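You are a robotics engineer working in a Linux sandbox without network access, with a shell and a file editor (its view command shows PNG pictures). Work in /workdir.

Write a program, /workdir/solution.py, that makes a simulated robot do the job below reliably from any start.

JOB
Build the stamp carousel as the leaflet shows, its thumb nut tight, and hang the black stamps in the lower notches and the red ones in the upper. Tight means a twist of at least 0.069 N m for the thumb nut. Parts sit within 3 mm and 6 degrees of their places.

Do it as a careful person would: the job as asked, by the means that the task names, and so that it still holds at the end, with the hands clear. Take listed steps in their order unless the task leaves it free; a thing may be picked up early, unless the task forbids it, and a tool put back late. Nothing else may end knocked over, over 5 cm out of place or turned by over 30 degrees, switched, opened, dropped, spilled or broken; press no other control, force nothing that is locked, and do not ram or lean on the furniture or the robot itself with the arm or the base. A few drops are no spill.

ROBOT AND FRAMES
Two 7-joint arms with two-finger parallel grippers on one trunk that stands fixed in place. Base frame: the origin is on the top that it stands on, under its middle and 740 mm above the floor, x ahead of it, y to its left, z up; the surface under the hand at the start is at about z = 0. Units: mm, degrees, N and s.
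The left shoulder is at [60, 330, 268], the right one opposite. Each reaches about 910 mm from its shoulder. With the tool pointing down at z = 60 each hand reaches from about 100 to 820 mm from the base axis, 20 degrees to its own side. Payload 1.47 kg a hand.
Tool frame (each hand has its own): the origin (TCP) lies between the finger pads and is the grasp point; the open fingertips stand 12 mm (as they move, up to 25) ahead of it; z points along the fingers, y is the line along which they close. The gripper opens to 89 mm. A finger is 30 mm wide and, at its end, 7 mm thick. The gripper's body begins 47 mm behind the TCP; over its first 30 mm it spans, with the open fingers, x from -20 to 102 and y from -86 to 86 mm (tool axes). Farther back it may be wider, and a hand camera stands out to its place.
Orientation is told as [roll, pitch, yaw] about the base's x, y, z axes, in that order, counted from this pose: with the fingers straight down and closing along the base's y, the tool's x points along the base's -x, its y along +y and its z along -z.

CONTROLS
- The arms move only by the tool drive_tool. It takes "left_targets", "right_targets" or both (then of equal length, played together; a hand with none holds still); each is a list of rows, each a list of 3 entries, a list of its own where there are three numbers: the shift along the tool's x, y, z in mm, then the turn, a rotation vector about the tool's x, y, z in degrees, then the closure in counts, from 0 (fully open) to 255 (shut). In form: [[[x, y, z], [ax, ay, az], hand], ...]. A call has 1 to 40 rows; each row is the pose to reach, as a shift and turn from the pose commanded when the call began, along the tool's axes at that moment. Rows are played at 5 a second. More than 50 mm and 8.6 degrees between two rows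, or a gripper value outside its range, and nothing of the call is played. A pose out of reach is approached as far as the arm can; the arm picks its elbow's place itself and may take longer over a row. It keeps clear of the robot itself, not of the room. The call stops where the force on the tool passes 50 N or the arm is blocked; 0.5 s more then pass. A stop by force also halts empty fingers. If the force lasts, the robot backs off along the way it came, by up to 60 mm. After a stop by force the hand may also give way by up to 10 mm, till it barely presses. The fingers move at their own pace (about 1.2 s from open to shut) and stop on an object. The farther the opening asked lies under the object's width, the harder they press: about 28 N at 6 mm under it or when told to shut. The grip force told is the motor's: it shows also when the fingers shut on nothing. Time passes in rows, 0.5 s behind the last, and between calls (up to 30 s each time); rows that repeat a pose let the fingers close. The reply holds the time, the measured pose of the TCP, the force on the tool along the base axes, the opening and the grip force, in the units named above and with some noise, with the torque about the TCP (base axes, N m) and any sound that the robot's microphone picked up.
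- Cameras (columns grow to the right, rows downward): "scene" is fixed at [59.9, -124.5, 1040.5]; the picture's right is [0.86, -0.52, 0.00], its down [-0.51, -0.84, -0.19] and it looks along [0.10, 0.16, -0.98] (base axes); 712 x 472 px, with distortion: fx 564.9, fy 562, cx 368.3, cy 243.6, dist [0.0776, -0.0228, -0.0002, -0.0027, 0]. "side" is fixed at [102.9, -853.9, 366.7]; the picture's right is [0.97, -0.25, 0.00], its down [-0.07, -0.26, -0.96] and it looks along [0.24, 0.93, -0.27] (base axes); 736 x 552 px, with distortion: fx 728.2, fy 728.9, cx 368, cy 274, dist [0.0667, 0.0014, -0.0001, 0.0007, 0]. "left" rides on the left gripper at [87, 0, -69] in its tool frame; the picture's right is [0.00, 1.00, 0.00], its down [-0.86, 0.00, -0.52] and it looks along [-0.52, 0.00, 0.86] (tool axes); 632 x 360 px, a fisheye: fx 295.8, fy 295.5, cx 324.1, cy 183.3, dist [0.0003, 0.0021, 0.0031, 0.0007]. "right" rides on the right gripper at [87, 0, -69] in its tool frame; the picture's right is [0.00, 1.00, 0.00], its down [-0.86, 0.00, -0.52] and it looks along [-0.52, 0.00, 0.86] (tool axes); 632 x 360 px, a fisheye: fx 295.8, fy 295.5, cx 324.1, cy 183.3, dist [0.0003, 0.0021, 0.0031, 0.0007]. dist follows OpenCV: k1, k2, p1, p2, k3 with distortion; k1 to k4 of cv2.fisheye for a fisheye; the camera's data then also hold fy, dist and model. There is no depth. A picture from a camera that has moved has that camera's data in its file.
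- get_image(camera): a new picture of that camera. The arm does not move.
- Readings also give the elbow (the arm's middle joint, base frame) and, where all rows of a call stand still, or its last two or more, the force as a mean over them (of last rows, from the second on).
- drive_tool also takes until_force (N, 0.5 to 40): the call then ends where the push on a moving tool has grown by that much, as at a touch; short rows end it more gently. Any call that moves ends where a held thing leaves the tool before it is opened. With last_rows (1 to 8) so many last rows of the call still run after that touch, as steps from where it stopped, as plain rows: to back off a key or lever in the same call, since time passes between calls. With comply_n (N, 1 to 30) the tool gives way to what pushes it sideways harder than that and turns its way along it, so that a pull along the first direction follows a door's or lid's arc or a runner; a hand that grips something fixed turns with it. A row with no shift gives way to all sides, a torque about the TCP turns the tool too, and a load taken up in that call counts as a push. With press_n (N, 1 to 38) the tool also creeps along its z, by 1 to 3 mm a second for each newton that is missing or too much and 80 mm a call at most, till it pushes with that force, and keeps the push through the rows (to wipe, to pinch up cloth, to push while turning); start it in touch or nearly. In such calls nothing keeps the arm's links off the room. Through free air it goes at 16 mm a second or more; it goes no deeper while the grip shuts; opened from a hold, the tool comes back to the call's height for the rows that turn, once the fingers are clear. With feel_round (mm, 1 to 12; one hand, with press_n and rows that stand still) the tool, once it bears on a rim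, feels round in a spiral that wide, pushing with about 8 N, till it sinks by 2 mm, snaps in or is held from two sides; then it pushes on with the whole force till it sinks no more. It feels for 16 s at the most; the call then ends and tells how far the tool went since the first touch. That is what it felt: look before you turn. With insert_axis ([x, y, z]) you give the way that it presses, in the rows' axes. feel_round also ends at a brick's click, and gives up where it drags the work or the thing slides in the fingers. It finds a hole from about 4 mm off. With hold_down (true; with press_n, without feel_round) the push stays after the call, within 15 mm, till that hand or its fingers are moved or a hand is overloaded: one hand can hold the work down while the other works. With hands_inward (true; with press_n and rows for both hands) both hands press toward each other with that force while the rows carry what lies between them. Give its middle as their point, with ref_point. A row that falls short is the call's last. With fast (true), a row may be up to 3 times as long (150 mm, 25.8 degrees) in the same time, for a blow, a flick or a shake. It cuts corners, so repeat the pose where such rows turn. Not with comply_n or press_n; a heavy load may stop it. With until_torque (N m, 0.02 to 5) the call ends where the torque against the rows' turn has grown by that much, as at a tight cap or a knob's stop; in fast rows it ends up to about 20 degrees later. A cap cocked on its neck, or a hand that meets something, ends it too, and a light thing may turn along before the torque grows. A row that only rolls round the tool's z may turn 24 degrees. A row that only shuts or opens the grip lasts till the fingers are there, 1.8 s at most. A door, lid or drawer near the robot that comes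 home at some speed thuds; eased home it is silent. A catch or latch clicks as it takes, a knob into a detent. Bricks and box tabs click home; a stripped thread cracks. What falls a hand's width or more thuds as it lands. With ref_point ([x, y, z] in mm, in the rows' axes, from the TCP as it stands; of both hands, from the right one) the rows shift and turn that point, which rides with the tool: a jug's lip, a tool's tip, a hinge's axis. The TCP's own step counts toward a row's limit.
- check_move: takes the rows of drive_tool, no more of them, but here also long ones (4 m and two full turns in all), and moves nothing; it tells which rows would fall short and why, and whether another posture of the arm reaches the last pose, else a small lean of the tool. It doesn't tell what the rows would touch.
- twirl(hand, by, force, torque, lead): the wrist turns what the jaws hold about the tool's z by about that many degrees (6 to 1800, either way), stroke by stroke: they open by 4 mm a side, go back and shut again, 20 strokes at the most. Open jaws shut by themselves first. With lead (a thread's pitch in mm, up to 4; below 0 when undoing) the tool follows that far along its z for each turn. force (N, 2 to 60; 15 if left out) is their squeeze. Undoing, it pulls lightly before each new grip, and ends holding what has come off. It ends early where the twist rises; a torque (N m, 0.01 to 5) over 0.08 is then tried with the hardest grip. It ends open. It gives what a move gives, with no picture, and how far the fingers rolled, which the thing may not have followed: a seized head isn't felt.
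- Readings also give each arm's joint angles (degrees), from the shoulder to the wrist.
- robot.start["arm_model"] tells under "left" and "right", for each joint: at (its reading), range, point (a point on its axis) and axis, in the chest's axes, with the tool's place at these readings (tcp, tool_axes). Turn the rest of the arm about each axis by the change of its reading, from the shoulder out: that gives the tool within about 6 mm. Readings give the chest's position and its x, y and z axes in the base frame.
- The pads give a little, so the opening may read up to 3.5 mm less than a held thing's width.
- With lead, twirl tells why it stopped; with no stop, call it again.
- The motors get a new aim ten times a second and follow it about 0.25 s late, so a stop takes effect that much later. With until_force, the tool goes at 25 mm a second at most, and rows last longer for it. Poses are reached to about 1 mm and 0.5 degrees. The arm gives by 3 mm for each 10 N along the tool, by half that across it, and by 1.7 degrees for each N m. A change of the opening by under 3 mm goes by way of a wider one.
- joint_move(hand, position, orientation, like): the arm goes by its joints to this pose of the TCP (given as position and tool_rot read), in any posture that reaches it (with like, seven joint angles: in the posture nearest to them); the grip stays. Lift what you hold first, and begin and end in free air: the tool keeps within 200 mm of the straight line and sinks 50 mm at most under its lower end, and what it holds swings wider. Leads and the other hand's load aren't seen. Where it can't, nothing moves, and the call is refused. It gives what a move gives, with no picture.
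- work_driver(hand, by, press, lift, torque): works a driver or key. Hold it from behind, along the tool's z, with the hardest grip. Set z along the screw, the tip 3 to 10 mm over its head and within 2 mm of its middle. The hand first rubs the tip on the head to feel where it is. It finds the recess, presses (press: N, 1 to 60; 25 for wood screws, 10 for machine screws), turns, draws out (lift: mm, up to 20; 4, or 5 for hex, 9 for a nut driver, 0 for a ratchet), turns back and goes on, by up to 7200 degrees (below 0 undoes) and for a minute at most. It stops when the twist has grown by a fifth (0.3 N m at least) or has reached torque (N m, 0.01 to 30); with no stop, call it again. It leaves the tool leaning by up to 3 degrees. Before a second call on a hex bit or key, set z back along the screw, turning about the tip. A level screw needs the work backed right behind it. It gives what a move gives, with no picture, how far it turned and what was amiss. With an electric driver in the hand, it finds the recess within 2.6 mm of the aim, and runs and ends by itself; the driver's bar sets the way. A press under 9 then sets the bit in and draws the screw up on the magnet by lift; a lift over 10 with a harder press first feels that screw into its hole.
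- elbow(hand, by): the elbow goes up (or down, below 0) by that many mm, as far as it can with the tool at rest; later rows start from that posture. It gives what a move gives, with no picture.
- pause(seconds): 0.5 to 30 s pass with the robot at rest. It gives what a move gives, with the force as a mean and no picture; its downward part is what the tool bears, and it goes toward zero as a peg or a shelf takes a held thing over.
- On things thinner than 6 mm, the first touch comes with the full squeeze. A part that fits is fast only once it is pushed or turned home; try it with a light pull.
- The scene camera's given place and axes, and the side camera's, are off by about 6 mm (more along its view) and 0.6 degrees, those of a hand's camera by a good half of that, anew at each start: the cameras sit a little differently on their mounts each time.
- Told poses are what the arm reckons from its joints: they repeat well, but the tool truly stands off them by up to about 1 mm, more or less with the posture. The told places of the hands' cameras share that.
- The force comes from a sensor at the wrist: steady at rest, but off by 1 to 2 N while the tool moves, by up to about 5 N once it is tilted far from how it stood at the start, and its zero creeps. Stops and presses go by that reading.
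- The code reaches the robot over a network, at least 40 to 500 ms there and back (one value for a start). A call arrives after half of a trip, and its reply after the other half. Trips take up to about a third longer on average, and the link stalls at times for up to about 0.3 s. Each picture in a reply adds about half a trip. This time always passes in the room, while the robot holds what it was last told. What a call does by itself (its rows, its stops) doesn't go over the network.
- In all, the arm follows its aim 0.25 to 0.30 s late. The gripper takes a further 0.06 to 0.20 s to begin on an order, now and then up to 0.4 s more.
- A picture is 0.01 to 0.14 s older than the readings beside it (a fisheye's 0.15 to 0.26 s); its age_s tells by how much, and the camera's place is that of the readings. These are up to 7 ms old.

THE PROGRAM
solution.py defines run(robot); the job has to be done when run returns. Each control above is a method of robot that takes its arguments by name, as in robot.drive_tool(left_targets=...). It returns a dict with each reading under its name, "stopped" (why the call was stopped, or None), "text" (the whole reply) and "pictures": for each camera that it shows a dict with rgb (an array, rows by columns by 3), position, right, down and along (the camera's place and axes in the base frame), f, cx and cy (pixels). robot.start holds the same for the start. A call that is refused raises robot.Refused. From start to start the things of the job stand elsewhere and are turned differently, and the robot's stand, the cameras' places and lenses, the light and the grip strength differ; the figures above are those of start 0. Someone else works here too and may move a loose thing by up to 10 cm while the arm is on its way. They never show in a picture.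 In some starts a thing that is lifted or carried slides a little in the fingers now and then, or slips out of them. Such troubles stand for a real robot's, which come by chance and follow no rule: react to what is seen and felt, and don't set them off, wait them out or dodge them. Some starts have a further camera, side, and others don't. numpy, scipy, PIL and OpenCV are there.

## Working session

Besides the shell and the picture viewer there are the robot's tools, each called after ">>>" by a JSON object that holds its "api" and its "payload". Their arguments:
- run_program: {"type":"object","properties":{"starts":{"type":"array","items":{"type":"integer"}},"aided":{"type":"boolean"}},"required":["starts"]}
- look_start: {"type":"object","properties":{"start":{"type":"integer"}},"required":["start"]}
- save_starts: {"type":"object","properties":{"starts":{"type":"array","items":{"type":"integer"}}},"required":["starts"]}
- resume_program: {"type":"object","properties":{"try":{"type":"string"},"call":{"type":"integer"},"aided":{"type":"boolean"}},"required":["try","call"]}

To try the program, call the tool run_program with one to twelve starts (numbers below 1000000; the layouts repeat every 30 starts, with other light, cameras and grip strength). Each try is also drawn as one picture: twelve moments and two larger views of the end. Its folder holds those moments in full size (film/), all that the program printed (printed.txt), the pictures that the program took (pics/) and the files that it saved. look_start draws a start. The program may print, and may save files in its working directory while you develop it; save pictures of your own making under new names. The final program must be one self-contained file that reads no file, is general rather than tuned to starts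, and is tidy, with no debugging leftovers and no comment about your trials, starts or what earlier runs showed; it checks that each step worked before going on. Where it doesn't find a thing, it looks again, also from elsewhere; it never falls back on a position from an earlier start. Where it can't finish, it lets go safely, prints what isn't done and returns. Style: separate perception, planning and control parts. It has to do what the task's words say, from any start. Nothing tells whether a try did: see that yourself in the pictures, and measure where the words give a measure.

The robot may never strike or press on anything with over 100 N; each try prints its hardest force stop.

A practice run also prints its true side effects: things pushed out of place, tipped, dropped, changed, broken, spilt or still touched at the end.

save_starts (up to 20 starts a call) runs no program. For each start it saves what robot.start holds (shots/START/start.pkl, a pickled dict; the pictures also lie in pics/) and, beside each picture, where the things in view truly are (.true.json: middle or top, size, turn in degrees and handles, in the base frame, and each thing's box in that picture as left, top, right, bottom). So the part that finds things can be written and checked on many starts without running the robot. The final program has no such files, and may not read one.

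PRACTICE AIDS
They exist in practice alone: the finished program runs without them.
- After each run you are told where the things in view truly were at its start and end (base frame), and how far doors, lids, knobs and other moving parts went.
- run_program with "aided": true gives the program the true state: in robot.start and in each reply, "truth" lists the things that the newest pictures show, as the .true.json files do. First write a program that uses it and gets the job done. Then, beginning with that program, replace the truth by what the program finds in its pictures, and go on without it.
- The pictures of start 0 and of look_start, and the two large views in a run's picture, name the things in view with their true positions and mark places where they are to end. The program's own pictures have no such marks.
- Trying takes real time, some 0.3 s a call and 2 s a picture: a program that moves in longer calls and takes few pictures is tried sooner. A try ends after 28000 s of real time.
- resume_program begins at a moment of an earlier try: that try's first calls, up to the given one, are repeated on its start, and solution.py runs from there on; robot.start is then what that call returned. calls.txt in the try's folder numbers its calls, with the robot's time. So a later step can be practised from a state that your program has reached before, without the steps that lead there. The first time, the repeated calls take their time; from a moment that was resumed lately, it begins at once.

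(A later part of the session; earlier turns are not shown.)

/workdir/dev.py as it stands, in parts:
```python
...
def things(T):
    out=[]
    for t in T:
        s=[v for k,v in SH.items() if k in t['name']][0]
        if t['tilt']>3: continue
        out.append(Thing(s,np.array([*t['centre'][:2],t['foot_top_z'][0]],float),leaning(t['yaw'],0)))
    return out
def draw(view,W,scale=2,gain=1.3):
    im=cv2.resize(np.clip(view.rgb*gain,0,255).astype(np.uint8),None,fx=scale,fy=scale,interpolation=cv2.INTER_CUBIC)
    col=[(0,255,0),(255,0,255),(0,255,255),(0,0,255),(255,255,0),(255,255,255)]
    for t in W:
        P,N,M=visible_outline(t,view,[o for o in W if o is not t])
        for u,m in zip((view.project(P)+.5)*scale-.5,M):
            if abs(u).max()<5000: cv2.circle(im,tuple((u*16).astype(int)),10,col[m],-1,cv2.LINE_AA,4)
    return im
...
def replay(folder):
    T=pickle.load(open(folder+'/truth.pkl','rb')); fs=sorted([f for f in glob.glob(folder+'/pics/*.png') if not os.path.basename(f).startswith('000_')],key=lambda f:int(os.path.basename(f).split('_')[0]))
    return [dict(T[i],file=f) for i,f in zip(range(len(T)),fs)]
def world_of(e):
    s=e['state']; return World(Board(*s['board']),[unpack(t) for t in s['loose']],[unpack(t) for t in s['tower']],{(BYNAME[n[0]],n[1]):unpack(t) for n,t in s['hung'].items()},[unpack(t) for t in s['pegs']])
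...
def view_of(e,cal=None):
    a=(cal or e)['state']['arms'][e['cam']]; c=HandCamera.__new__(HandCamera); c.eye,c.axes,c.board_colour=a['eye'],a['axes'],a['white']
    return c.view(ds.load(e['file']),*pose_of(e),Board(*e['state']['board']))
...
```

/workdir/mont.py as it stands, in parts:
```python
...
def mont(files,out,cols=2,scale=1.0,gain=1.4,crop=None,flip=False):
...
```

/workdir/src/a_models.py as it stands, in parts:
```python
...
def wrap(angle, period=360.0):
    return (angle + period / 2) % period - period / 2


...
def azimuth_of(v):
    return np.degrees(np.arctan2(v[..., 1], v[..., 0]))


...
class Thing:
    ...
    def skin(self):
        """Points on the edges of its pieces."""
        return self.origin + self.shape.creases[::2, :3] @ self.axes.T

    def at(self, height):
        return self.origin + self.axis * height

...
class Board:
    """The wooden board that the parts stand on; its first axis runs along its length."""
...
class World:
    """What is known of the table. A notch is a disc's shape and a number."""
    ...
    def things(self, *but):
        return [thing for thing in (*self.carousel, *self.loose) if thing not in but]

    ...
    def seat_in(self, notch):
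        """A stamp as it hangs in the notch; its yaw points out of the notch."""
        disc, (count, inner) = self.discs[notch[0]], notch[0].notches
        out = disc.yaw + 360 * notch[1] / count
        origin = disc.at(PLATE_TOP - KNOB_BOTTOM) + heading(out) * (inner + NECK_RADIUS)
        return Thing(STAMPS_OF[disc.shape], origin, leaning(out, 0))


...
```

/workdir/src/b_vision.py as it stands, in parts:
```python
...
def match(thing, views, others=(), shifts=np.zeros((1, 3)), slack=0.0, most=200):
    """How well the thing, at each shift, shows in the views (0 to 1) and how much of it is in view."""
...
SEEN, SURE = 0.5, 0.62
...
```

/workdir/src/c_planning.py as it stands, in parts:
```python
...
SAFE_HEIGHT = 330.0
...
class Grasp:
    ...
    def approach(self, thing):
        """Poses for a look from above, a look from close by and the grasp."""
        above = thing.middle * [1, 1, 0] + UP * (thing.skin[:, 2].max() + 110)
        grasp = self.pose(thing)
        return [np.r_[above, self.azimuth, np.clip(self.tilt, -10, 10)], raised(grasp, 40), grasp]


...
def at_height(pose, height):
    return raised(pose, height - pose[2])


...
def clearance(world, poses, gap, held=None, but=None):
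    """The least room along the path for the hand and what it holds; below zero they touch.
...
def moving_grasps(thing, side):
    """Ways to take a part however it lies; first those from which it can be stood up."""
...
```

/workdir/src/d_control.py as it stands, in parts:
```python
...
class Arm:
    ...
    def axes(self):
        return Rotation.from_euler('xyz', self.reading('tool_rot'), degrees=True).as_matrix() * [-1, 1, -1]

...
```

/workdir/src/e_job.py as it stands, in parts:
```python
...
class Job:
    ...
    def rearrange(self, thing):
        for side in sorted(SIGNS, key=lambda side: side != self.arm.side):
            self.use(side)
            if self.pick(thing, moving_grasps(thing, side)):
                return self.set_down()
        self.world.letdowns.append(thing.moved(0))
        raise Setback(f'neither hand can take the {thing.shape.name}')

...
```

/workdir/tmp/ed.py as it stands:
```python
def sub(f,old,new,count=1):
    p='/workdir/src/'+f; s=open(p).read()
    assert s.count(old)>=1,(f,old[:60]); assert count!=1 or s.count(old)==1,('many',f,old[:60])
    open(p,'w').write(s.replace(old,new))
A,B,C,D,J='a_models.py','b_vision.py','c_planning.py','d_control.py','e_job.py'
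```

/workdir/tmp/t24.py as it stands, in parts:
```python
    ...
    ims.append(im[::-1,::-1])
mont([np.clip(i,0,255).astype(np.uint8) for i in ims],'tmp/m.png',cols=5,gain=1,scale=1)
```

```bash
cd /workdir
grep -n "Setback" runs/024_start13/log.txt | head -3; n=$(grep -n -m1 "Setback" runs/024_start13/log.txt | cut -d: -f1); sed -n "$((n-22)),$((n+45))p" runs/024_start13/log.txt | cut -c1-230
```

```text
569:Setback: the black stamp slipped out of the fingers.
597:Setback: neither hand can take the black stamp.
617:Setback: neither hand can take the black stamp.
551 917.5 r drive 375.4,-190.1,330.4,-270.0,-10.0 F -0.4,0.4,-0.4 Tz -0.01 g 44.3 q -26,-33,42,121,12,86,100 
552 920.4 r joint 287.5,-326.7,329.7,-180.1,10.2 F -0.3,0.6,-0.3 Tz 0.01 g 44.3 q 0,-40,0,133,0,97,1 
554 921.6 r drive 289.2,-326.5,330.1,-179.8,9.7 F -0.5,0.7,-0.5 Tz 0.01 g 44.3 q 0,-40,0,133,0,97,0 
555 923.1 r drive 287.6,-327.2,182.7,-180.0,10.2 F -0.3,0.2,-0.3 Tz 0.0 g 44.3 q 0,-39,0,156,0,73,0 
557 IMAGE 86 hang>fetch>pick
   score confirm black 0.79
   score confirm black 0.79
  # confirm black e=-0.9,-0.2,-0.4
558 925.8 r drive 289.2,-325.8,122.4,-180.1,15.1 F -0.2,0.4,-0.6 Tz 0.01 g 44.3 q 0,-27,0,159,0,63,0 
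560 IMAGE 87 hang>fetch>pick
   score confirm black 0.85
   score confirm black 0.83
  # confirm black e=-0.6,-0.1,-0.4
561 929.7 r drive until_force=5 290.2,-326.2,82.2,-180.0,15.2 F 0.1,0.1,-0.2 Tz -0.01 g 44.3 q 0,-20,0,162,0,54,1 
563 IMAGE 88 hang>fetch>pick
   score confirm black 0.74
   score confirm black 0.80
  # confirm black e=-0.5,-0.1,-0.4
564 932.2 r drive until_force=5 290.1,-326.2,82.1,-180.0,15.2 F -0.2,0.5,-0.4 Tz 0.0 g 44.3 q 0,-20,0,162,0,54,1 
565 934.8 r drive 290.1,-326.3,82.2,-180.1,14.9 F 0.0,0.3,-0.2 Tz 0.0 g 24.0 q 0,-20,0,162,0,53,0 
566 936.1 r drive 289.7,-326.5,112.0,-180.0,15.2 F -0.2,-0.1,-0.5 Tz 0.01 g 24.0 q 0,-25,0,160,0,60,1 
568 940.8 r drive 274.0,-136.7,136.0,-273.1,14.8 F 0.2,0.4,-0.3 Tz 0.01 g 16.7 q 3,-43,35,166,46,53,95 STOP stopped in row 17 (right hand): the held thing left the tool; the commanded pose is now the measured one
Setback: the black stamp slipped out of the fingers.
570 943.9 r drive 274.1,-136.7,136.0,-273.0,14.8 F -0.3,0.4,-0.4 Tz -0.01 g 44.8 q 3,-43,35,166,46,53,95 
571 945.3 r drive 273.2,-151.2,189.7,-273.1,14.9 F -0.7,0.4,-0.3 Tz -0.03 g 44.8 q 1,-51,28,162,39,66,97 
573 947.0 r drive 274.2,-151.2,329.4,-273.1,14.8 F 0.0,0.7,-0.1 Tz 0.0 g 44.8 q -2,-52,19,140,29,87,103 
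574 949.2 r drive 273.4,-150.3,329.5,-273.1,14.8 F 0.0,0.4,-0.3 Tz 0.0 g 88.8 q -2,-52,19,140,29,87,103 
575 952.8 r joint 273.6,-136.6,329.9,-109.9,-10.1 F -0.1,0.2,0.2 Tz 0.0 g 88.8 q 38,-45,0,140,6,77,-33 
577 954.7 r drive 275.0,-136.6,289.8,-110.0,-10.0 F -0.5,0.0,-0.1 Tz -0.02 g 88.8 q 38,-46,0,147,6,71,-34 
579 IMAGE 89 recover>take_stock>looks
581 959.9 r drive 273.8,-136.5,290.6,-189.9,-9.9 F -0.3,0.6,-0.1 Tz -0.03 g 88.8 q 14,-49,25,144,12,75,39 
583 IMAGE 90 recover>take_stock>looks
585 965.4 r drive 273.9,-136.8,289.5,-270.0,-10.2 F -0.9,0.4,0.1 Tz 0.02 g 88.8 q -13,-48,43,134,21,89,107 
587 IMAGE 91 recover>take_stock>looks
   score fit_carousel large 0.86
   score fit_carousel small 0.78
   score stamp_in black 0.87
   score stamp_in black 0.77
   score stamp_in black 0.06
   score stamp_in black 0.82
   score stamp_in red s 0.01
   score stamp_in red s 0.00
   score stamp_in red s 0.00
  # take_stock red s e=-1.2,0.1,-0.4 | red s e=-0.5,0.3,-0.4 | red s e=-1.4,-0.6,-0.4 | red s e=-0.8,0.1,-0.4 | black e=-0.2,-1.0,-2.0 l98/97
589 982.4 r drive 273.7,-136.8,330.5,-270.0,-10.2 F -0.9,0.1,0.4 Tz 0.01 g 88.8 q -14,-47,41,127,19,95,107 
590 984.5 r drive 273.7,-136.7,330.2,-270.0,-10.2 F 0.0,0.2,0.1 Tz -0.02 g 44.8 q -14,-47,41,127,19,95,107 
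591 988.7 r joint 400.1,-330.1,349.7,-120.1,-0.1 F -0.3,0.5,-0.2 Tz -0.01 g 44.8 q 2,-27,-1,122,-1,84,-59 
592 991.1 r joint 368.9,-867.8,349.4,-120.1,-0.2 F -0.7,-0.1,0.0 Tz 0.0 g 44.8 q -60,36,-0,46,0,98,-120 
593 993.2 l joint 371.6,866.2,351.0,119.6,0.1 F -1.0,-0.3,0.0 Tz 0.0 g 44.8 q -60,36,1,46,-1,98,-120 
594 995.8 l joint 400.0,329.8,350.1,119.9,0.1 F -0.5,0.3,-0.9 Tz 0.0 g 44.8 q 0,-27,-0,122,-0,84,-60 
Setback: neither hand can take the black stamp.
596 999.1 l drive 400.0,329.8,350.0,119.9,0.0 F -0.4,0.7,-0.9 Tz 0.01 g 88.8 q 0,-27,-0,122,-0,84,-60 
597 1000.4 l joint 400.1,329.6,330.6,109.9,-9.9 F -0.6,0.1,-1.4 Tz 0.04 g 88.8 q -6,-29,-0,129,10,79,-78 
599 1002.6 l drive 400.9,329.9,289.5,109.9,-9.9 F -0.4,0.5,-1.2 Tz 0.02 g 88.8 q -6,-29,-0,135,10,72,-79 
601 IMAGE 92 recover>take_stock>looks
603 1008.0 l drive 399.5,329.9,289.4,190.1,-10.2 F -0.5,0.3,-0.9 Tz 0.0 g 88.8 q -25,-39,20,141,14,66,-2 
605 IMAGE 93 recover>take_stock>looks
607 1013.2 l drive 399.8,329.8,290.7,270.0,-10.2 F -0.3,0.4,-0.8 Tz -0.01 g 88.8 q -50,-40,44,132,17,78,73 
609 IMAGE 94 recover>take_stock>looks
  # take_stock red s e=-1.2,0.1,-0.4 | red s e=-0.5,0.3,-0.4 | red s e=-1.4,-0.6,-0.4 | red s e=-0.8,0.1,-0.4 | black e=-0.2,-1.0,-2.0 l98/97
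611 1015.9 l drive 400.4,329.7,330.2,269.9,-10.2 F -0.6,0.4,-0.6 Tz -0.02 g 88.8 q -51,-39,41,125,15,84,73 
612 1019.6 l joint 399.9,330.0,349.6,120.1,0.2 F -0.3,0.3,-0.9 Tz 0.01 g 88.8 q 0,-26,0,122,-0,84,-60 
613 1022.0 l joint 369.5,867.6,349.9,120.2,0.1 F -0.7,0.6,-1.2 Tz 0.0 g 88.8 q -59,36,-2,46,1,98,-120 
614 1024.2 l joint -200.6,779.6,380.6,240.2,-0.1 F -0.4,0.2,-0.8 Tz 0.01 g 88.8 q -116,10,-4,80,1,90,-60 
615 1026.8 r joint 399.7,-329.6,350.2,-120.0,-0.0 F -0.7,0.4,-0.2 Tz -0.01 g 44.8 q 0,-27,-0,122,-0,84,-60 
616 1027.7 r joint 400.0,-330.0,350.3,-120.0,-0.0 F -0.8,0.4,-0.1 Tz -0.01 g 44.8 q 0,-27,-0,122,-0,84,-60 
617 1031.0 r joint 370.5,-866.1,351.0,-120.0,-0.1 F -0.9,0.3,0.1 Tz -0.02 g 44.8 q -60,36,-1,46,1,98,-120 
618 1033.2 l joint 370.9,866.8,349.9,119.9,0.1 F -0.3,0.4,-0.7 Tz 0.0 g 88.8 q -60,36,1,46,-1,98,-120 
```

View /workdir/runs/024_start13/film.png

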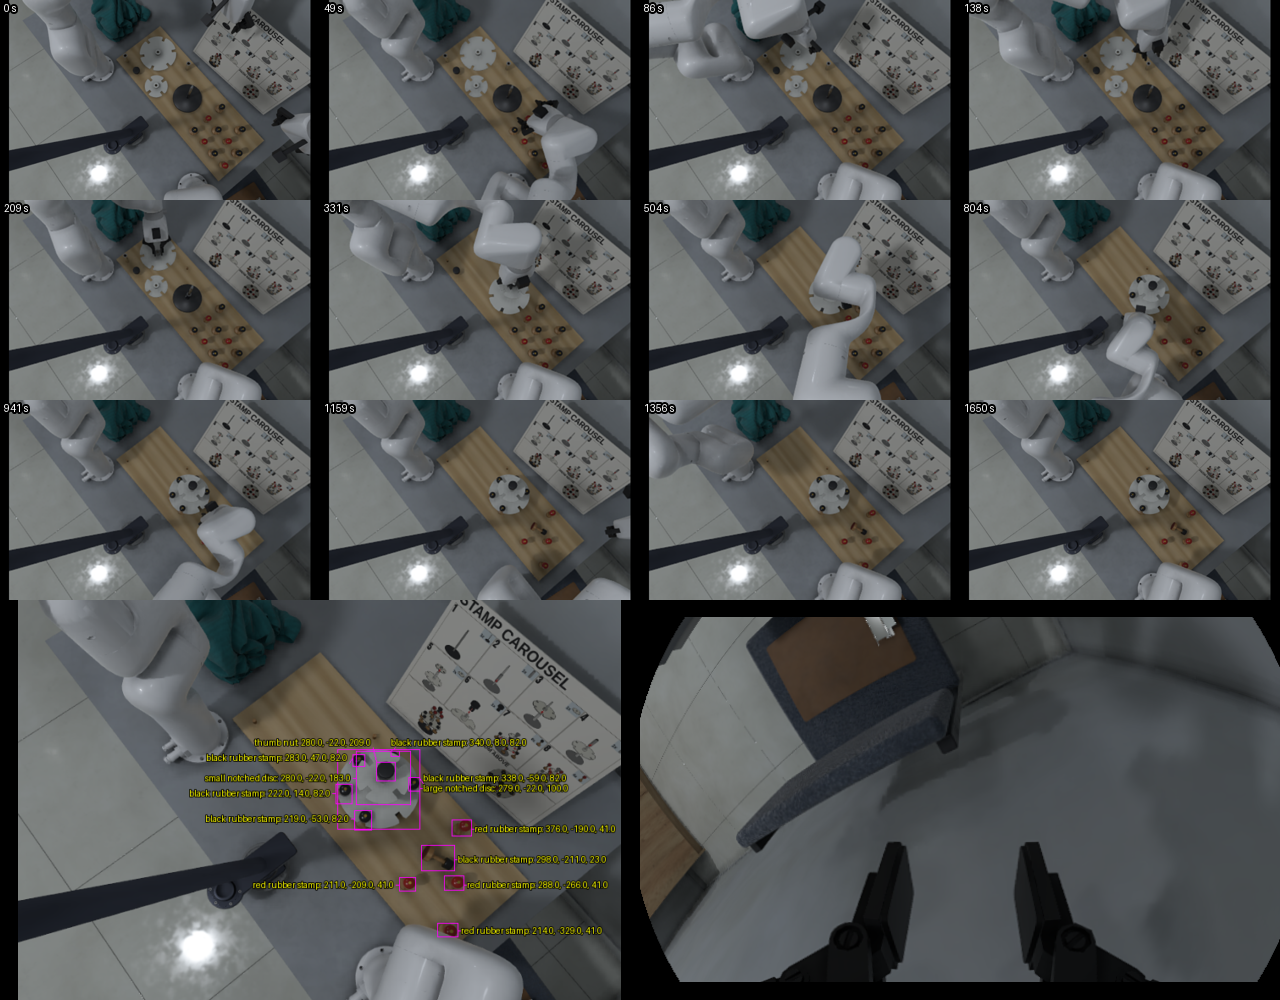

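```bash
cd /workdir && export OMP_NUM_THREADS=1 && cat > tmp/t26.py <<'E'
import sys; sys.path.insert(0,"."); from dev import *
E=replay('runs/024_start13'); w=world_of(E[92]); th=w.loose[-1]
print(th.origin,th.axis,th.lean,th.skin[:,2].min(),th.at(56)); print([ (t['name'],t['centre'],t['tilt'],t['yaw'],t['foot_top_z']) for t in E[91]['truth'] if t['tilt']>3])
for g in moving_grasps(th,'right'):
    path=g.approach(th); P=[at_height(path[0],SAFE_HEIGHT),*path]
    w0=World(w.board)
    print(round(g.azimuth),round(g.tilt),np.round(g.pad,1),round(clearance(w,P,45,but=th),1),round(clearance(w0,P,45),1))
w=world_of(E[89]); V=[view_of(e) for e in E[89:92]]
for n in w.notches:
    oth=w.things(w.hung.get(n)); s=w.seat_in(n); print(n[0].name,n[1],n in w.hung,match(s,V,oth),[match(s,[v],oth) for v in V])
ims=[draw(v,w.things(),2) for v in V]; mont([i[0:600,200:1100] for i in ims],'tmp/m.png',cols=2,gain=1,scale=0.8)
E
python3 tmp/t26.py; grep -n "stamp_in\|inspect\|Setback" runs/024_start1/log.txt | tail -22 | cut -c1-200
```

```text
[ 284.9  -182.34   25.48] [ 0.39 -0.91 -0.14] 97.85434011084168 6.259594358828824 [ 306.97 -233.23   17.83]
[('black rubber stamp', [298.0, -211.0, 23.0], 97, -156.0, [1.0, 46.0])]
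-67 -56 [-9.6 15. ] -22.4 3.2
-247 41 [ 9.6 16.4] -25.8 1.8
-247 0 [ 0.  14.9] -7.6 1.8
-67 0 [ 0.  14.9] -7.6 1.8
-247 25 [ 6.9 17.7] -19.7 3.5
-67 25 [ 6.9 17.7] -7.3 3.5
-247 -25 [-6.9 17.7] -7.3 3.5
-67 -25 [-6.9 17.7] -19.7 3.5
large disc 0 True (array([0.84]), array([79.])) [(array([0.]), array([0.])), (array([0.93]), array([53.])), (array([0.65]), array([26.]))]
large disc 1 True (array([0.]), array([0.])) [(array([0.]), array([0.])), (array([0.]), array([0.])), (array([0.]), array([0.]))]
large disc 2 True (array([0.75]), array([21.])) [(array([0.]), array([0.])), (array([0.]), array([0.])), (array([0.75]), array([21.]))]
large disc 3 True (array([0.77]), array([153.])) [(array([0.88]), array([30.])), (array([0.92]), array([52.])), (array([0.74]), array([71.]))]
large disc 4 False (array([0.01]), array([207.])) [(array([0.]), array([53.])), (array([0.]), array([72.])), (array([0.02]), array([82.]))]
large disc 5 True (array([0.85]), array([198.])) [(array([0.94]), array([53.])), (array([0.82]), array([73.])), (array([0.86]), array([72.]))]
small disc 0 False (array([0.]), array([163.])) [(array([0.]), array([26.])), (array([0.]), array([72.])), (array([0.]), array([65.]))]
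small disc 1 False (array([0.]), array([26.])) [(array([0.]), array([0.])), (array([0.]), array([26.])), (array([0.]), array([0.]))]
small disc 2 False (array([0.]), array([129.])) [(array([0.]), array([52.])), (array([0.]), array([8.])), (array([0.]), array([69.]))]
small disc 3 False (array([0.]), array([218.])) [(array([0.]), array([52.])), (array([0.]), array([80.])), (array([0.]), array([86.]))]
803:   score stamp_in red s 0.64
804:  # inspect foot e=2.3,0.1,0.2 | sleev e=2.3,0.1,0.5 | large e=2.3,-0.9,-0.0 y-0.4 | sleev e=1.3,0.1,0.5 | small e=2.3,0.1,0.0 y-1.3 | thumb e=2.3,0.1,-0.5 | black e=-0.4,0.4,-0.3 | black e=0.2,0.
831:   score stamp_in black 0.88
860:   score stamp_in black 0.85
884:   score stamp_in red s 0.88
904:   score stamp_in red s 0.77
925:   score stamp_in black 0.87
953:   score stamp_in black 0.86
959:927 IMAGE 136 inspect>looks
961:931 IMAGE 137 inspect>looks
963:935 IMAGE 138 inspect>looks
966:   score stamp_in black 0.76
967:   score stamp_in black 0.72
968:   score stamp_in black 0.69
969:   score stamp_in black 0.67
970:   score stamp_in black 0.70
971:   score stamp_in black 0.74
972:   score stamp_in red s 0.56
973:   score stamp_in red s 0.68
974:   score stamp_in red s 0.48
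975:   score stamp_in red s 0.67
976:  # inspect foot e=2.0,-0.2,0.2 | sleev e=2.0,-0.2,0.5 | large e=2.0,-0.2,-0.0 y-0.5 | sleev e=1.0,-0.2,0.5 | small e=2.0,-0.2,0.0 y-2.4 | thumb e=2.0,-0.2,-0.5 | black e=0.5,-0.0,-0.3 | black e=0
```

View /workdir/tmp/m.png

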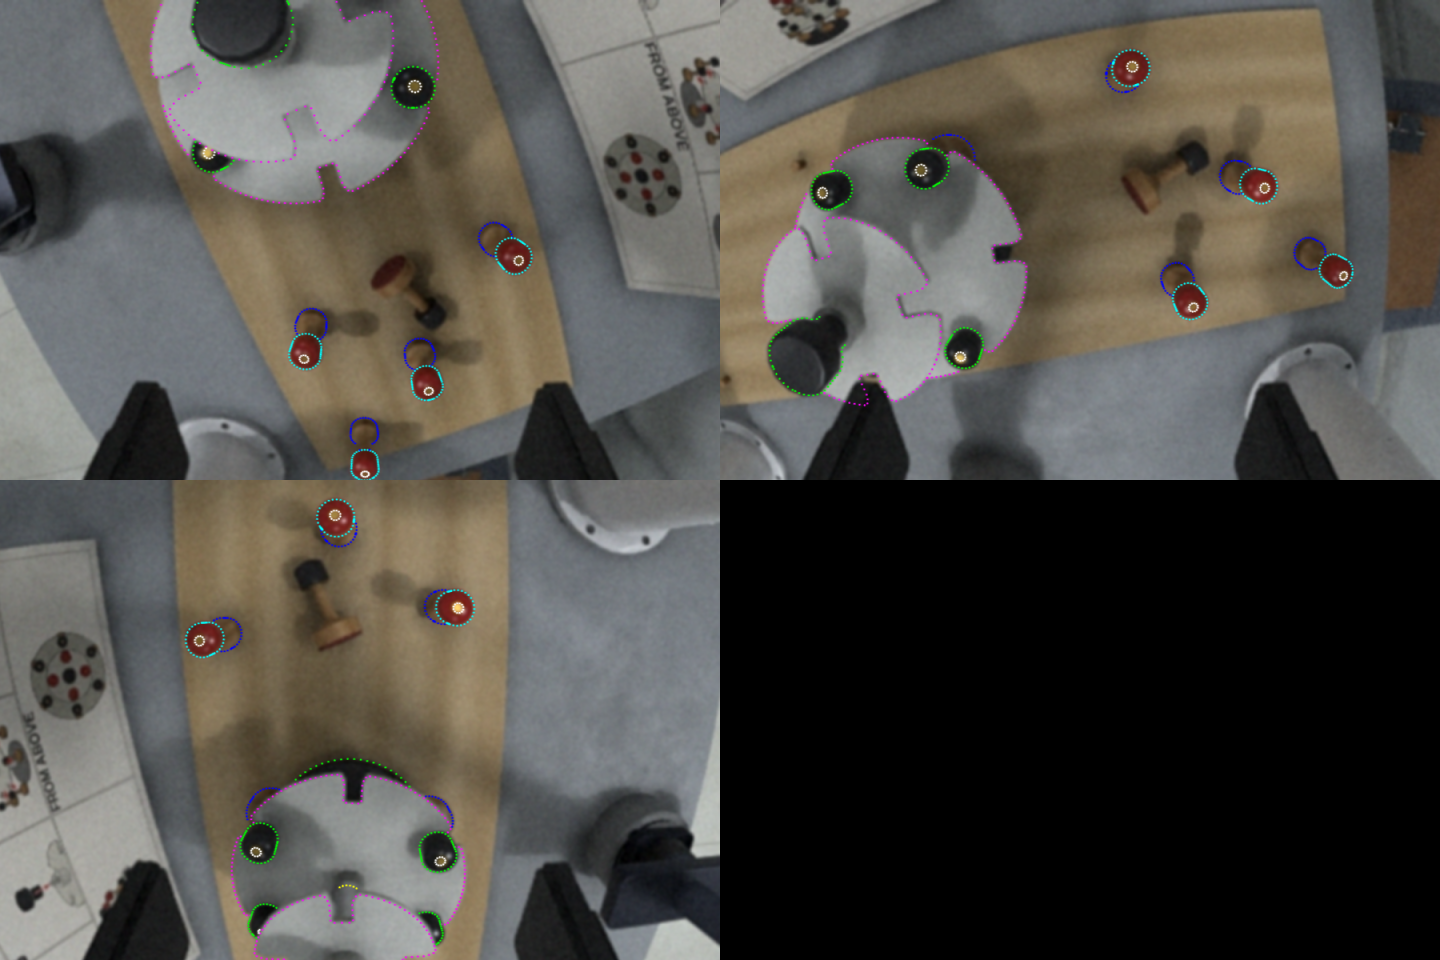

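```bash
cd /workdir && n=$(grep -n -m1 "Setback" runs/024_start1/log.txt | cut -d: -f1); sed -n "$((n-4)),$((n+125))p" runs/024_start1/log.txt | grep -v "score confirm\|IMAGE" | sed 's/ q [-0-9,]*//' | cut -c1-190
```

```text
262 401.0 r drive until_force=5 206.7,222.3,53.7,-214.9,0.0 F -0.4,-0.1,0.1 Tz -0.01 g 52.0 
263 403.5 r drive 206.8,222.3,53.8,-214.9,0.0 F -0.5,0.0,0.3 Tz -0.01 g 31.6 
264 404.9 r drive 205.7,222.3,84.2,-214.9,0.0 F -0.2,-0.1,-0.3 Tz -0.01 g 28.0 
266 406.1 r drive 206.3,223.8,85.6,-214.9,0.1 F 0.4,-0.1,0.9 Tz 0.0 g 24.4 STOP stopped in row 1 (right hand): the held thing left the tool; the commanded pose is now the measured one
Setback: the thumb nut slipped out of the fingers.
268 409.1 r drive 205.8,222.3,84.1,-214.9,0.0 F -0.1,0.0,0.2 Tz -0.01 g 45.2 
269 410.5 r drive 205.8,222.5,139.2,-214.9,0.0 F -0.3,-0.3,-0.2 Tz -0.02 g 45.2 
271 412.5 r drive 206.0,221.4,328.5,-214.9,0.0 F -0.1,-0.2,-0.6 Tz -0.02 g 45.2 
272 414.5 r drive 205.9,222.1,329.7,-214.9,0.0 F -0.2,0.1,0.1 Tz -0.01 g 88.4 
273 417.5 r joint 205.8,222.5,330.7,-109.8,-10.0 F -0.4,0.0,0.6 Tz -0.02 g 88.4 
275 419.7 r drive 205.2,222.3,289.7,-109.9,-10.0 F -0.3,-0.1,0.3 Tz -0.01 g 88.4 
279 425.3 r drive 206.5,222.0,289.8,-190.4,-9.9 F -0.2,-0.1,0.1 Tz -0.01 g 88.4 
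283 430.8 r drive 205.8,223.2,290.5,-269.7,-9.9 F -0.2,0.0,-0.2 Tz 0.0 g 88.4 
  # take_stock red s e=-0.3,0.3,-0.4 | red s e=-0.1,0.2,-0.4 | red s e=0.1,0.1,-0.4 | red s e=-0.0,0.2,-0.4 | black e=-0.2,0.3,-0.4 | black e=0.2,0.1,-0.4 | black e=0.0,0.2,-0.4 | black e=0.
287 440.1 r drive 206.1,222.5,329.1,-270.1,-10.0 F -0.3,-0.1,-0.2 Tz 0.0 g 88.4 
288 445.6 r joint 296.9,-13.5,330.1,-100.2,-5.1 F -0.5,-0.2,0.5 Tz -0.02 g 88.4 
290 447.8 r drive 297.2,-13.3,285.0,-99.7,-4.7 F -0.5,0.0,0.0 Tz -0.03 g 88.4 
294 455.0 r drive 297.6,-12.9,284.6,-250.1,-5.0 F -0.3,0.0,0.1 Tz 0.0 g 88.4 
   score fit_carousel large 0.94
   score fit_carousel small 0.52
  # measure_carousel foot e=0.4,-0.6,0.2 | large e=0.4,-0.6,0.0 y-0.2 | small e=0.4,-0.6,0.0 y-0.1
298 458.0 r drive 297.1,-13.0,330.4,-250.1,-4.9 F -0.4,-0.1,0.1 Tz -0.01 g 88.4 
299 460.4 r drive 297.6,-13.2,330.4,-250.0,-4.9 F -0.3,-0.1,0.2 Tz -0.01 g 52.4 
300 463.1 r joint 206.0,222.7,330.5,-214.9,0.0 F -0.2,-0.1,0.1 Tz -0.02 g 52.4 
302 465.1 r drive 205.5,223.2,330.2,-214.9,0.0 F -0.3,0.1,0.2 Tz -0.01 g 52.4 
303 466.9 r drive 204.9,224.0,151.3,-215.4,-0.1 F -0.3,-0.1,0.4 Tz -0.01 g 52.4 
  # confirm thumb e=0.5,-0.2,-0.8
306 469.7 r drive 205.7,223.0,94.7,-214.8,-0.0 F -0.2,-0.2,0.6 Tz -0.02 g 52.4 
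  # confirm thumb e=0.3,0.0,-0.8
309 473.7 r drive until_force=5 205.8,223.0,53.5,-214.8,-0.1 F -0.3,-0.1,0.3 Tz 0.0 g 52.4 
  # confirm thumb e=0.3,0.0,-0.8
312 476.4 r drive until_force=5 204.9,223.4,53.4,-215.3,-0.1 F -0.3,-0.1,0.4 Tz 0.0 g 52.4 
313 478.4 r drive 204.9,223.4,53.4,-215.3,-0.1 F -0.3,-0.2,0.5 Tz -0.01 g 31.6 
314 479.8 r drive 204.9,222.6,83.2,-215.4,-0.0 F -0.5,-0.2,0.0 Tz -0.01 g 31.6 
316 485.2 r drive 299.0,-13.5,274.9,-109.9,-0.0 F -0.4,-0.1,0.0 Tz -0.01 g 31.6 
   score sight_load thumb 0.92
  # sight_load thumb e=0.0,0.3,-0.4
319 487.8 r drive 296.2,-14.5,274.7,-110.0,0.1 F -0.5,-0.1,0.0 Tz -0.01 g 31.6 
320 490.1 r drive until_force=4 297.4,-14.4,245.7,-109.9,-0.5 F -0.2,-0.4,0.8 Tz 0.0 g 31.6 STOP
321 491.2 r drive until_force=4 297.4,-14.3,245.7,-109.9,-0.4 F -0.4,-0.6,0.7 Tz -0.01 g 31.6 STOP
   score sight_load thumb 0.87
  # sight_load thumb e=0.8,-0.5,-0.5
324 494.7 r drive 297.4,-14.2,245.7,-109.9,0.2 F -0.7,0.0,0.2 Tz -0.01 g 52.4 
325 496.0 r drive 297.0,-14.4,300.5,-110.0,0.0 F -0.3,-0.2,0.2 Tz -0.01 g 52.4 
   score part_on_post thumb 0.87
329 498.9 r drive 297.1,-14.3,330.1,-110.0,-0.0 F -0.5,0.3,0.3 Tz 0.01 g 52.4 
330 500.9 r drive 297.2,-14.3,330.3,-110.0,0.1 F -0.4,0.0,0.2 Tz -0.01 g 88.8 
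331 502.1 r joint 298.0,-13.8,329.4,-100.0,-5.0 F -0.2,-0.1,0.2 Tz -0.01 g 88.8 
333 504.4 r drive 296.7,-13.5,285.5,-100.1,-4.9 F -0.7,-0.5,0.2 Tz -0.02 g 88.8 
337 511.6 r drive 297.8,-13.7,285.5,-249.9,-5.0 F -0.5,-0.1,0.1 Tz 0.0 g 88.8 
   score fit_carousel large 0.94
   score fit_carousel small 0.62
  # measure_carousel foot e=0.4,-0.2,0.2 | large e=0.4,-0.2,0.0 y-0.2 | small e=0.4,-0.2,0.0 y0.1
   score part_on_post thumb 0.92
  # sight_nut thumb e=0.4,-0.2,-1.3
341 514.7 r drive 297.5,-13.5,329.4,-249.9,-4.9 F -0.3,0.1,-0.3 Tz -0.01 g 88.8 
342 516.7 r drive 297.5,-13.3,329.4,-249.9,-5.0 F -0.3,0.0,0.1 Tz -0.01 g 52.0 
343 520.4 r joint 297.7,-13.2,343.7,-110.1,0.1 F -0.5,-0.1,0.2 Tz -0.01 g 52.0 
345 521.6 r drive 297.6,-13.3,343.6,-110.1,0.1 F -0.4,0.0,0.2 Tz -0.01 g 52.0 
346 522.8 r drive 297.5,-13.1,286.1,-109.6,-0.2 F -0.6,-0.2,0.2 Tz 0.0 g 52.0 
   score part_on_post thumb 0.86
  # sight_nut thumb e=0.4,-0.2,-0.5
349 526.8 r drive until_force=5 297.1,-13.4,246.1,-109.6,0.1 F -0.4,0.0,0.3 Tz -0.01 g 52.0 
350 595.1 r twirl by=1440 297.6,-13.6,242.8,-289.5,0.2 F -0.5,0.0,0.0 Tz -0.01 g 46.8  fingers rolled: 1080.0 strokes: 7
351 596.7 r drive 297.6,-13.7,242.7,-289.5,0.2 F -0.6,0.1,-0.2 Tz -0.01 g 52.0 
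352 602.1 r drive 297.4,-13.2,246.4,-109.9,0.3 F -0.7,-0.2,-0.2 Tz -0.02 g 52.0 
   score part_on_post thumb 0.89
  # sight_nut thumb e=0.4,-0.2,-0.4
355 604.7 r drive until_force=5 297.3,-13.3,242.2,-110.1,-0.2 F -0.4,0.0,-0.2 Tz 0.0 g 52.0 
356 673.5 r twirl by=1440 297.6,-13.4,238.9,-321.0,0.2 F -0.5,-0.1,-0.1 Tz -0.01 g 46.8  fingers rolled: 1110.0 strokes: 7
357 675.1 r drive 297.6,-13.4,238.9,-321.0,0.2 F -0.4,-0.2,-0.1 Tz -0.01 g 52.0 
358 681.5 r drive 297.6,-13.2,242.7,-110.1,-0.2 F -0.4,-0.1,0.0 Tz -0.01 g 52.0 
   score part_on_post thumb 0.85
  # sight_nut thumb e=0.4,-0.2,-0.2
361 684.1 r drive until_force=5 297.5,-12.7,238.2,-110.1,-0.1 F -0.4,0.1,-0.2 Tz -0.01 g 52.0 
362 701.0 r twirl by=1440 297.6,-13.1,237.3,-210.4,-0.3 F -0.3,0.0,0.0 Tz -0.01 g 47.2 STOP fingers rolled: 135.0 strokes: 3 stopped: the twist at the wrist rose to the torque asked for
   score part_on_post thumb 0.87
  # sight_nut thumb e=0.4,-0.2,0.6
365 705.0 r drive 297.6,-13.1,237.3,-210.4,-0.3 F -0.4,0.0,0.0 Tz -0.01 g 31.6 
367 707.6 r drive 297.6,-13.1,237.3,-212.9,-0.3 F -0.5,0.0,0.1 Tz 0.12 g 31.6 
369 710.2 r drive 297.5,-13.3,237.3,-216.0,-0.3 F -0.3,0.1,0.4 Tz 0.08 g 31.6 
370 711.6 r drive 297.5,-13.2,237.3,-219.0,-0.3 F -0.2,-0.1,0.1 Tz 0.13 g 31.6 
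372 714.2 r drive 297.5,-13.2,237.3,-221.9,-0.3 F -0.2,-0.3,0.0 Tz 0.15 g 31.6 
374 716.8 r drive 297.4,-13.2,237.4,-224.7,-0.3 F -0.8,0.1,0.2 Tz 0.18 g 31.6 
376 719.4 r drive 297.5,-13.3,237.5,-227.9,-0.3 F -0.5,0.1,0.0 Tz 0.17 g 31.6 
378 722.0 r drive 297.4,-13.5,237.6,-230.9,-0.2 F -0.5,-0.1,0.0 Tz 0.15 g 31.6 
380 724.6 r drive 297.3,-13.1,237.8,-233.9,-0.4 F -0.4,0.4,-0.1 Tz 0.17 g 31.2 
382 727.2 r drive 297.2,-13.3,237.7,-237.0,-0.4 F -0.8,0.1,0.2 Tz 0.17 g 31.2 
384 729.9 r drive 297.2,-13.3,237.7,-239.9,-0.4 F -0.8,-0.9,2.4 Tz 0.24 g 31.2 
386 732.5 r drive 297.1,-13.3,237.7,-243.0,-0.2 F -0.7,-0.9,2.6 Tz 0.19 g 31.6 
388 735.1 r drive 297.1,-13.0,237.7,-246.0,-0.4 F -1.3,-0.5,2.7 Tz 0.19 g 31.6 
390 738.1 r drive 297.2,-13.1,237.3,-246.2,-0.4 F -0.7,0.1,-0.2 Tz -0.01 g 52.4 
391 742.5 r drive 297.6,-13.1,237.9,-110.1,-0.2 F -0.6,0.0,-0.1 Tz -0.01 g 52.4 
   score part_on_post thumb 0.84
  # sight_nut thumb e=0.4,-0.2,-0.2
394 745.1 r drive until_force=5 297.7,-13.1,237.9,-110.1,-0.2 F -0.8,0.2,-0.1 Tz -0.01 g 52.4 
395 757.8 r twirl by=1440 297.1,-12.9,237.8,-109.9,-0.1 F -0.6,0.1,-0.2 Tz -0.01 g 47.2 STOP fingers rolled: 0.0 strokes: 2 stopped: the twist at the wrist rose to the torque asked for
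   score part_on_post thumb 0.86
  # sight_nut thumb e=0.4,-0.2,-0.0
398 761.4 r drive 297.1,-12.9,237.8,-109.8,-0.2 F -0.6,0.0,-0.1 Tz -0.01 g 31.2 
400 764.0 r drive 297.1,-12.8,237.9,-112.5,-0.2 F -0.1,0.3,0.0 Tz 0.19 g 31.2 
402 766.6 r drive 297.1,-12.8,238.0,-115.3,-0.2 F -0.2,0.2,0.2 Tz 0.19 g 31.2 
404 769.2 r drive 297.2,-12.9,238.2,-118.4,-0.1 F -0.7,-0.2,0.2 Tz 0.22 g 31.2 
406 772.2 r drive 297.3,-12.9,238.2,-118.6,-0.1 F -0.5,0.0,-0.2 Tz -0.01 g 52.4 
407 773.6 r drive 297.2,-13.3,293.0,-118.6,-0.2 F -0.8,0.2,-0.4 Tz -0.02 g 52.4 
```

```bash
cd /workdir && for s in 7 13 6; do echo == $s; grep -A12 "rose to the torque" runs/024_start$s/log.txt | grep -v "score\|IMAGE\|#" | sed 's/ q [-0-9,]*//' | cut -c1-120; done; cat > tmp/t27.py <<'E'
import sys; sys.path.insert(0,"."); from dev import *
for s in (7,13,6,1):
    E=replay(f'runs/024_start{s}'); old=None
    for i,e in enumerate(E):
        y={t['name'][:5]:t['yaw'] for t in e['truth'] or [] if t['name'][:5] in('carou','large','small')}
        if old is None or any(abs(wrap(y[k]-old.get(k,y[k])))>0.5 for k in y): print(s,i,e['n'],e['tag'],y)
        old={**(old or {}),**y}
E
python3 tmp/t27.py; head -c 1500 runs/024_start7/calls.txt; ls runs/024_start7
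```

```text
== 7
309 579.9 r twirl by=1440 315.4,-19.2,238.4,-199.0,-0.2 F -0.1,0.1,-0.8 Tz 0.01 g 46.0 STOP fingers rolled: 129.0 stroke
312 583.0 r drive 315.4,-19.2,238.4,-199.0,-0.2 F 0.0,0.1,-0.5 Tz 0.0 g 31.2 
314 585.4 r drive 315.3,-19.1,238.4,-201.9,-0.3 F -0.9,-0.5,-0.5 Tz 0.09 g 31.2 
315 586.6 r drive 315.3,-19.0,238.4,-205.0,-0.4 F -1.1,-0.5,-0.6 Tz 0.1 g 31.2 
316 587.9 r drive 315.3,-19.0,238.5,-207.9,-0.3 F -0.2,-0.2,-0.6 Tz 0.12 g 31.2 
318 590.2 r drive 315.2,-19.1,238.5,-210.7,-0.3 F -0.2,-0.9,-0.6 Tz 0.18 g 31.2 
320 592.6 r drive 315.2,-19.1,238.5,-213.7,-0.3 F -0.1,0.0,-0.3 Tz 0.21 g 31.2 
322 595.3 r drive 315.2,-19.1,238.5,-214.4,-0.3 F -0.2,0.1,-0.6 Tz 0.01 g 52.1 
323 596.5 r drive 315.1,-18.9,293.1,-214.4,-0.3 F -0.3,0.0,-0.9 Tz 0.01 g 52.1 
325 597.5 r drive 315.8,-19.3,330.4,-214.4,-0.4 F -0.3,0.2,-1.1 Tz 0.01 g 52.1 
== 13
314 608.4 r twirl by=1440 279.7,-22.3,238.1,-212.7,0.1 F -0.2,0.1,0.0 Tz 0.0 g 45.9 STOP fingers rolled: 159.0 strokes: 
317 611.9 r drive 279.6,-22.3,238.1,-212.7,0.1 F 0.1,0.3,0.2 Tz -0.01 g 31.3 
319 614.5 r drive 279.6,-22.3,238.1,-215.2,0.0 F -0.2,0.2,0.1 Tz 0.12 g 31.3 
321 617.0 r drive 279.6,-22.3,238.1,-218.3,-0.0 F -0.4,0.7,0.1 Tz 0.12 g 31.3 
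323 619.5 r drive 279.6,-22.2,238.2,-221.3,-0.0 F -0.1,0.4,0.6 Tz 0.18 g 31.3 
325 622.0 r drive 279.6,-22.2,238.2,-224.4,0.0 F -0.1,0.2,0.4 Tz 0.19 g 31.3 
327 624.5 r drive 279.6,-22.3,238.2,-227.3,0.0 F -0.2,0.2,0.2 Tz 0.17 g 31.3 
329 627.0 r drive 279.5,-22.2,238.3,-230.3,0.0 F -0.5,0.3,0.5 Tz 0.16 g 31.3 
331 629.6 r drive 279.4,-22.1,238.4,-233.2,0.0 F -0.4,0.8,0.0 Tz 0.22 g 30.8 
333 632.2 r drive 279.4,-22.1,238.5,-236.2,-0.0 F -0.4,0.1,0.3 Tz 0.22 g 30.8 
== 6
312 568.3 r twirl by=1440 297.9,-15.4,238.5,-212.1,-0.2 F 0.5,0.3,0.2 Tz -0.02 g 46.7 STOP fingers rolled: 160.0 strokes
315 571.4 r drive 297.9,-15.4,238.5,-212.1,-0.2 F 0.8,0.3,0.0 Tz -0.02 g 31.6 
317 573.7 r drive 297.9,-15.4,238.5,-214.8,-0.2 F 0.4,-0.5,0.1 Tz 0.07 g 31.6 
318 574.9 r drive 297.9,-15.5,238.5,-217.8,-0.2 F 0.5,0.0,-0.3 Tz 0.07 g 31.6 
319 576.1 r drive 297.9,-15.5,238.5,-220.6,-0.2 F 0.5,-0.3,-0.1 Tz 0.1 g 31.6 
321 578.5 r drive 297.9,-15.3,238.6,-223.8,-0.4 F 0.3,-0.2,-0.1 Tz 0.16 g 31.6 
323 580.8 r drive 297.9,-15.3,238.6,-226.8,-0.4 F 0.2,-0.2,-0.1 Tz 0.15 g 31.6 
325 583.1 r drive 297.9,-15.4,238.6,-229.8,0.0 F 0.7,-0.1,0.2 Tz 0.18 g 31.6 
327 585.4 r drive 297.8,-15.4,238.7,-232.8,0.0 F 0.4,-0.2,0.1 Tz 0.18 g 31.3 
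329 587.7 r drive 297.8,-15.4,238.8,-235.8,0.0 F 0.3,-0.3,0.7 Tz 0.16 g 31.3 
7 0 6 begin {'carou': -90.0, 'large': -90.0, 'small': -90.0}
7 23 139 stack>sight_load {'carou': -90.0, 'large': -91.0, 'small': -90.0}
7 24 144 stack>lower_onto_post>sight_load {'carou': -90.0, 'large': -95.0, 'small': -90.0}
7 36 219 stack>sight_load {'carou': -90.0, 'large': -95.0, 'small': -95.0}
7 37 224 stack>lower_onto_post>sight_load {'carou': -90.0, 'large': -95.0, 'small': -94.0}
7 53 331 tighten>measure_carousel>looks {'carou': -91.0, 'large': -95.0, 'small': -94.0}
7 74 455 hang>slide_home {'carou': -91.0, 'large': -95.0, 'small': -95.0}
7 79 485 hang>slide_home {'carou': -91.0, 'large': -95.0, 'small': -94.0}
13 0 8 begin {'carou': -88.0, 'large': -88.0, 'small': -88.0}
13 23 141 stack>sight_load {'carou': -88.0, 'large': -89.0, 'small': -88.0}
13 24 146 stack>lower_onto_post>sight_load {'carou': -88.0, 'large': -93.0, 'small': -88.0}
13 30 188 stack>lower_onto_post>sight_load {'carou': -88.0, 'large': -92.0, 'small': -88.0}
13 36 224 stack>sight_load {'carou': -88.0, 'large': -92.0, 'small': -92.0}
13 37 229 stack>lower_onto_post>sight_load {'carou': -88.0, 'large': -92.0, 'small': -88.0}
13 46 279 stack {'carou': -88.0, 'large': -92.0, 'small': -87.0}
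13 50 306 tighten {'carou': -88.0, 'large': -92.0, 'small': -88.0}
13 51 312 tighten {'carou': -88.0, 'large': -93.0, 'small': -88.0}
13 52 316 tighten {'carou': -88.0, 'large': -92.0, 'small': -87.0}
13 53 346 tighten>measure_carousel>looks {'carou': -89.0, 'large': -93.0, 'small': -88.0}
6 0 8 begin {'carou': -90.0, 'large': -90.0, 'small': -90.0}
6 52 314 tighten {'carou': -92.0, 'large': -92.0, 'small': -92.0}
6 53 346 tighten>measure_carousel>looks {'carou': -93.0, 'large': -93.0, 'small': -93.0}
6 74 470 hang>slide_home {'carou': -93.0, 'large': -93.0, 'small': -94.0}
6 90 570 hang>slide_home {'carou': -93.0, 'large': -93.0, 'small': -93.0}
6 110 691 hang>slide_home {'carou': -93.0, 'large': -93.0, 'small': -94.0}
1 0 8 begin {'carou': -91.0, 'large': -91.0, 'small': -91.0}
1 23 142 stack>sight_load {'carou': -91.0, 'large': -97.0, 'small': -91.0}
1 24 147 stack>lower_onto_post>sight_load {'carou': -91.0, 'large': -91.0, 'small': -91.0}
1 60 364 tighten {'carou': -90.0, 'large': -90.0, 'small': -90.0}
1 61 393 tighten {'carou': -90.0, 'large': -91.0, 'small': -91.0}
1 125 802 push_home>slide_home {'carou': -91.0, 'large': -91.0, 'small': -92.0}
1 127 830 push_home>slide_home {'carou': -90.0, 'large': -91.0, 'small': -91.0}
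1 133 892 push_home>slide_home {'carou': -90.0, 'large': -91.0, 'small': -92.0}
1 135 919 push_home>slide_home {'carou': -90.0, 'large': -91.0, 'small': -91.0}
1 2.4 s joint_move
2 4.8 s joint_move
3 7.2 s joint_move
4 10.4 s joint_move
5 13.2 s joint_move
6 13.3 s get_image
7 16.2 s joint_move
8 17.6 s joint_move
9 17.7 s check_move
10 19.5 s drive_tool
11 20.6 s pause
12 20.7 s get_image
13 21.0 s check_move
14 24.6 s drive_tool
15 25.7 s pause
16 25.8 s get_image
17 26.1 s check_move
18 29.5 s drive_tool
19 30.6 s pause
20 30.7 s get_image
21 40.1 s check_move
22 41.1 s drive_tool
23 42.8 s joint_move
24 42.9 s check_move
25 45.4 s drive_tool
26 46.5 s pause
27 46.6 s get_image
28 46.8 s check_move
29 49.5 s drive_tool
30 50.6 s pause
31 50.7 s get_image
32 50.9 s check_move
33 54.3 s drive_tool
34 55.4 s pause
35 55.5 s get_image
36 60.4 s check_move
37 62.1 s drive_tool
38 64.2 s joint_move
39 66.6 s joint_move
40 68.6 s joint_move
41 70.9 s joint_move
42 72.3 s joint_move
43 72.5 s check_move
44 74.3 s drive_tool
45 75.4 s pause
46 75.5 s get_image
47 75.7 s check_move
48 79.1 s drive_tool
49 80.2 s pause
50 80.3 s get_image
51 80.5 s check_move
52 84.2 s drive_tool
53 85.3 s pause
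54 85.4 s get_image
55 89.4 s check_move
56 90.4 s drive_tool
57 92.1 s joint_move
58 92.2 s check_move
59 94.7 s drive_tool
60 95.8 s pause
61 95.8 s get_image
62 96.1 s check_move
63 98.7 s drive_tool
64 99.8 s pause
65 99.9 s get_image
66 100.1 s check_move
67 103.5 s drive_tool
68 104.7 s pause
69 104.8 s get_image
70 106.9 s check_move
71 108.6 s drive_tool
72 110.2 s joint_move
73 110.3 s check_move
74 112.1 s drive_tool
75 113.2 s pause
76 11calls.txt
film
film.png
log.txt
pics
printed.txt
solution.py
truth.pkl
```

```bash
cd /workdir && export OMP_NUM_THREADS=1; cat > tmp/t27.py <<'E'
import sys; sys.path.insert(0,"."); from dev import *
for s in (7,13,6,1):
    E=replay(f'runs/024_start{s}')
    for i in (1,10,20): b=world_of(E[i]).board; print(s,i,b.centre,b.half,azimuth_of(b.axes[:,0]))
E
python3 tmp/t27.py; grep -B3 -A8 "IMAGE 23 " runs/024_start13/log.txt | sed 's/ q [-0-9,]*//' | cut -c1-140;  grep -B3 -A8 "IMAGE 36 " runs/024_start13/log.txt | sed 's/ q [-0-9,]*//' | cut -c1-140
```

```text
7 1 [320.   0.   8.] [344. 128.] 89.99999999999999
7 10 [318. -14.   8.] [342. 130.] 89.99999999999999
7 20 [318. -14.   8.] [342. 130.] 89.99999999999999
13 1 [277.68 -26.69   8.  ] [349.  131.6] 91.63657712936401
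13 10 [283.24 -19.34   8.  ] [349.   131.55] 91.63657712936401
13 20 [283.97 -18.89   8.  ] [348.87 131.39] 91.59114027023315
6 1 [306.46 -11.34   8.  ] [348.43 131.71] 89.51445770263672
6 10 [301.52 -11.5    8.  ] [348.53 131.76] 89.5416488647461
6 20 [300. -12.   8.] [348. 132.] 89.99999999999999
1 1 [310.2  -13.23   8.  ] [347.   131.28] 88.6980514526367
1 10 [301.29 -11.3    8.  ] [347.36 131.15] 88.6980514526367
1 20 [301.7  -10.99   8.  ] [347.14 131.28] 88.6980514526367
136 208.7 l drive 309.7,227.9,42.4,240.0,34.8 F -0.6,-0.4,0.5 Tz 0.1 g 23.2 
137 210.0 l drive 310.2,228.1,72.0,239.9,34.9 F 0.0,-0.1,-1.5 Tz 0.03 g 23.2 
139 214.0 l drive 280.5,-18.5,264.1,239.7,34.8 F -0.1,-0.1,-1.2 Tz 0.04 g 23.2 
141 IMAGE 23 stack>sight_load
   score sight_load large 0.82
  # sight_load large e=0.2,-0.5,0.2 y0.3
142 216.5 l drive 282.4,-18.2,263.8,240.3,34.7 F 0.0,0.3,-1.5 Tz 0.05 g 23.2 
143 223.2 l drive until_force=4 281.3,-18.5,124.4,240.2,34.7 F 0.2,-0.1,-1.3 Tz 0.01 g 22.7 STOP
144 224.4 l drive until_force=4 281.5,-19.0,124.1,240.1,34.9 F -0.2,-0.4,-0.4 Tz 0.03 g 22.7 STOP
146 IMAGE 24 stack>lower_onto_post>sight_load
   score sight_load large 0.84
  # sight_load large e=-0.1,0.3,0.1 y0.5
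219 324.9 l drive 207.1,108.2,38.6,254.9,5.0 F 0.0,0.6,-0.1 Tz 0.02 g 22.7 
220 326.0 l drive 206.8,108.0,69.5,254.9,5.0 F 0.1,0.5,-0.6 Tz 0.02 g 22.7 
222 329.3 l drive 281.1,-20.8,259.1,251.0,5.1 F -0.1,0.3,-0.6 Tz 0.02 g 22.7 
224 IMAGE 36 stack>sight_load
   score sight_load small 0.79
  # sight_load small e=0.3,-0.3,-0.1 y-0.0
225 331.9 l drive 280.8,-19.0,258.8,250.5,5.1 F 0.0,-0.1,-0.6 Tz 0.03 g 22.7 
226 335.2 l drive until_force=4 280.7,-20.4,204.4,250.5,5.2 F 0.0,0.6,0.5 Tz 0.01 g 22.7 STOP
227 336.3 l drive until_force=4 280.7,-20.3,204.4,250.5,5.2 F -0.2,0.7,0.4 Tz 0.02 g 22.4 STOP
229 IMAGE 37 stack>lower_onto_post>sight_load
   score sight_load small 0.66
  # sight_load small e=0.2,-0.1,0.4 y0.4
```

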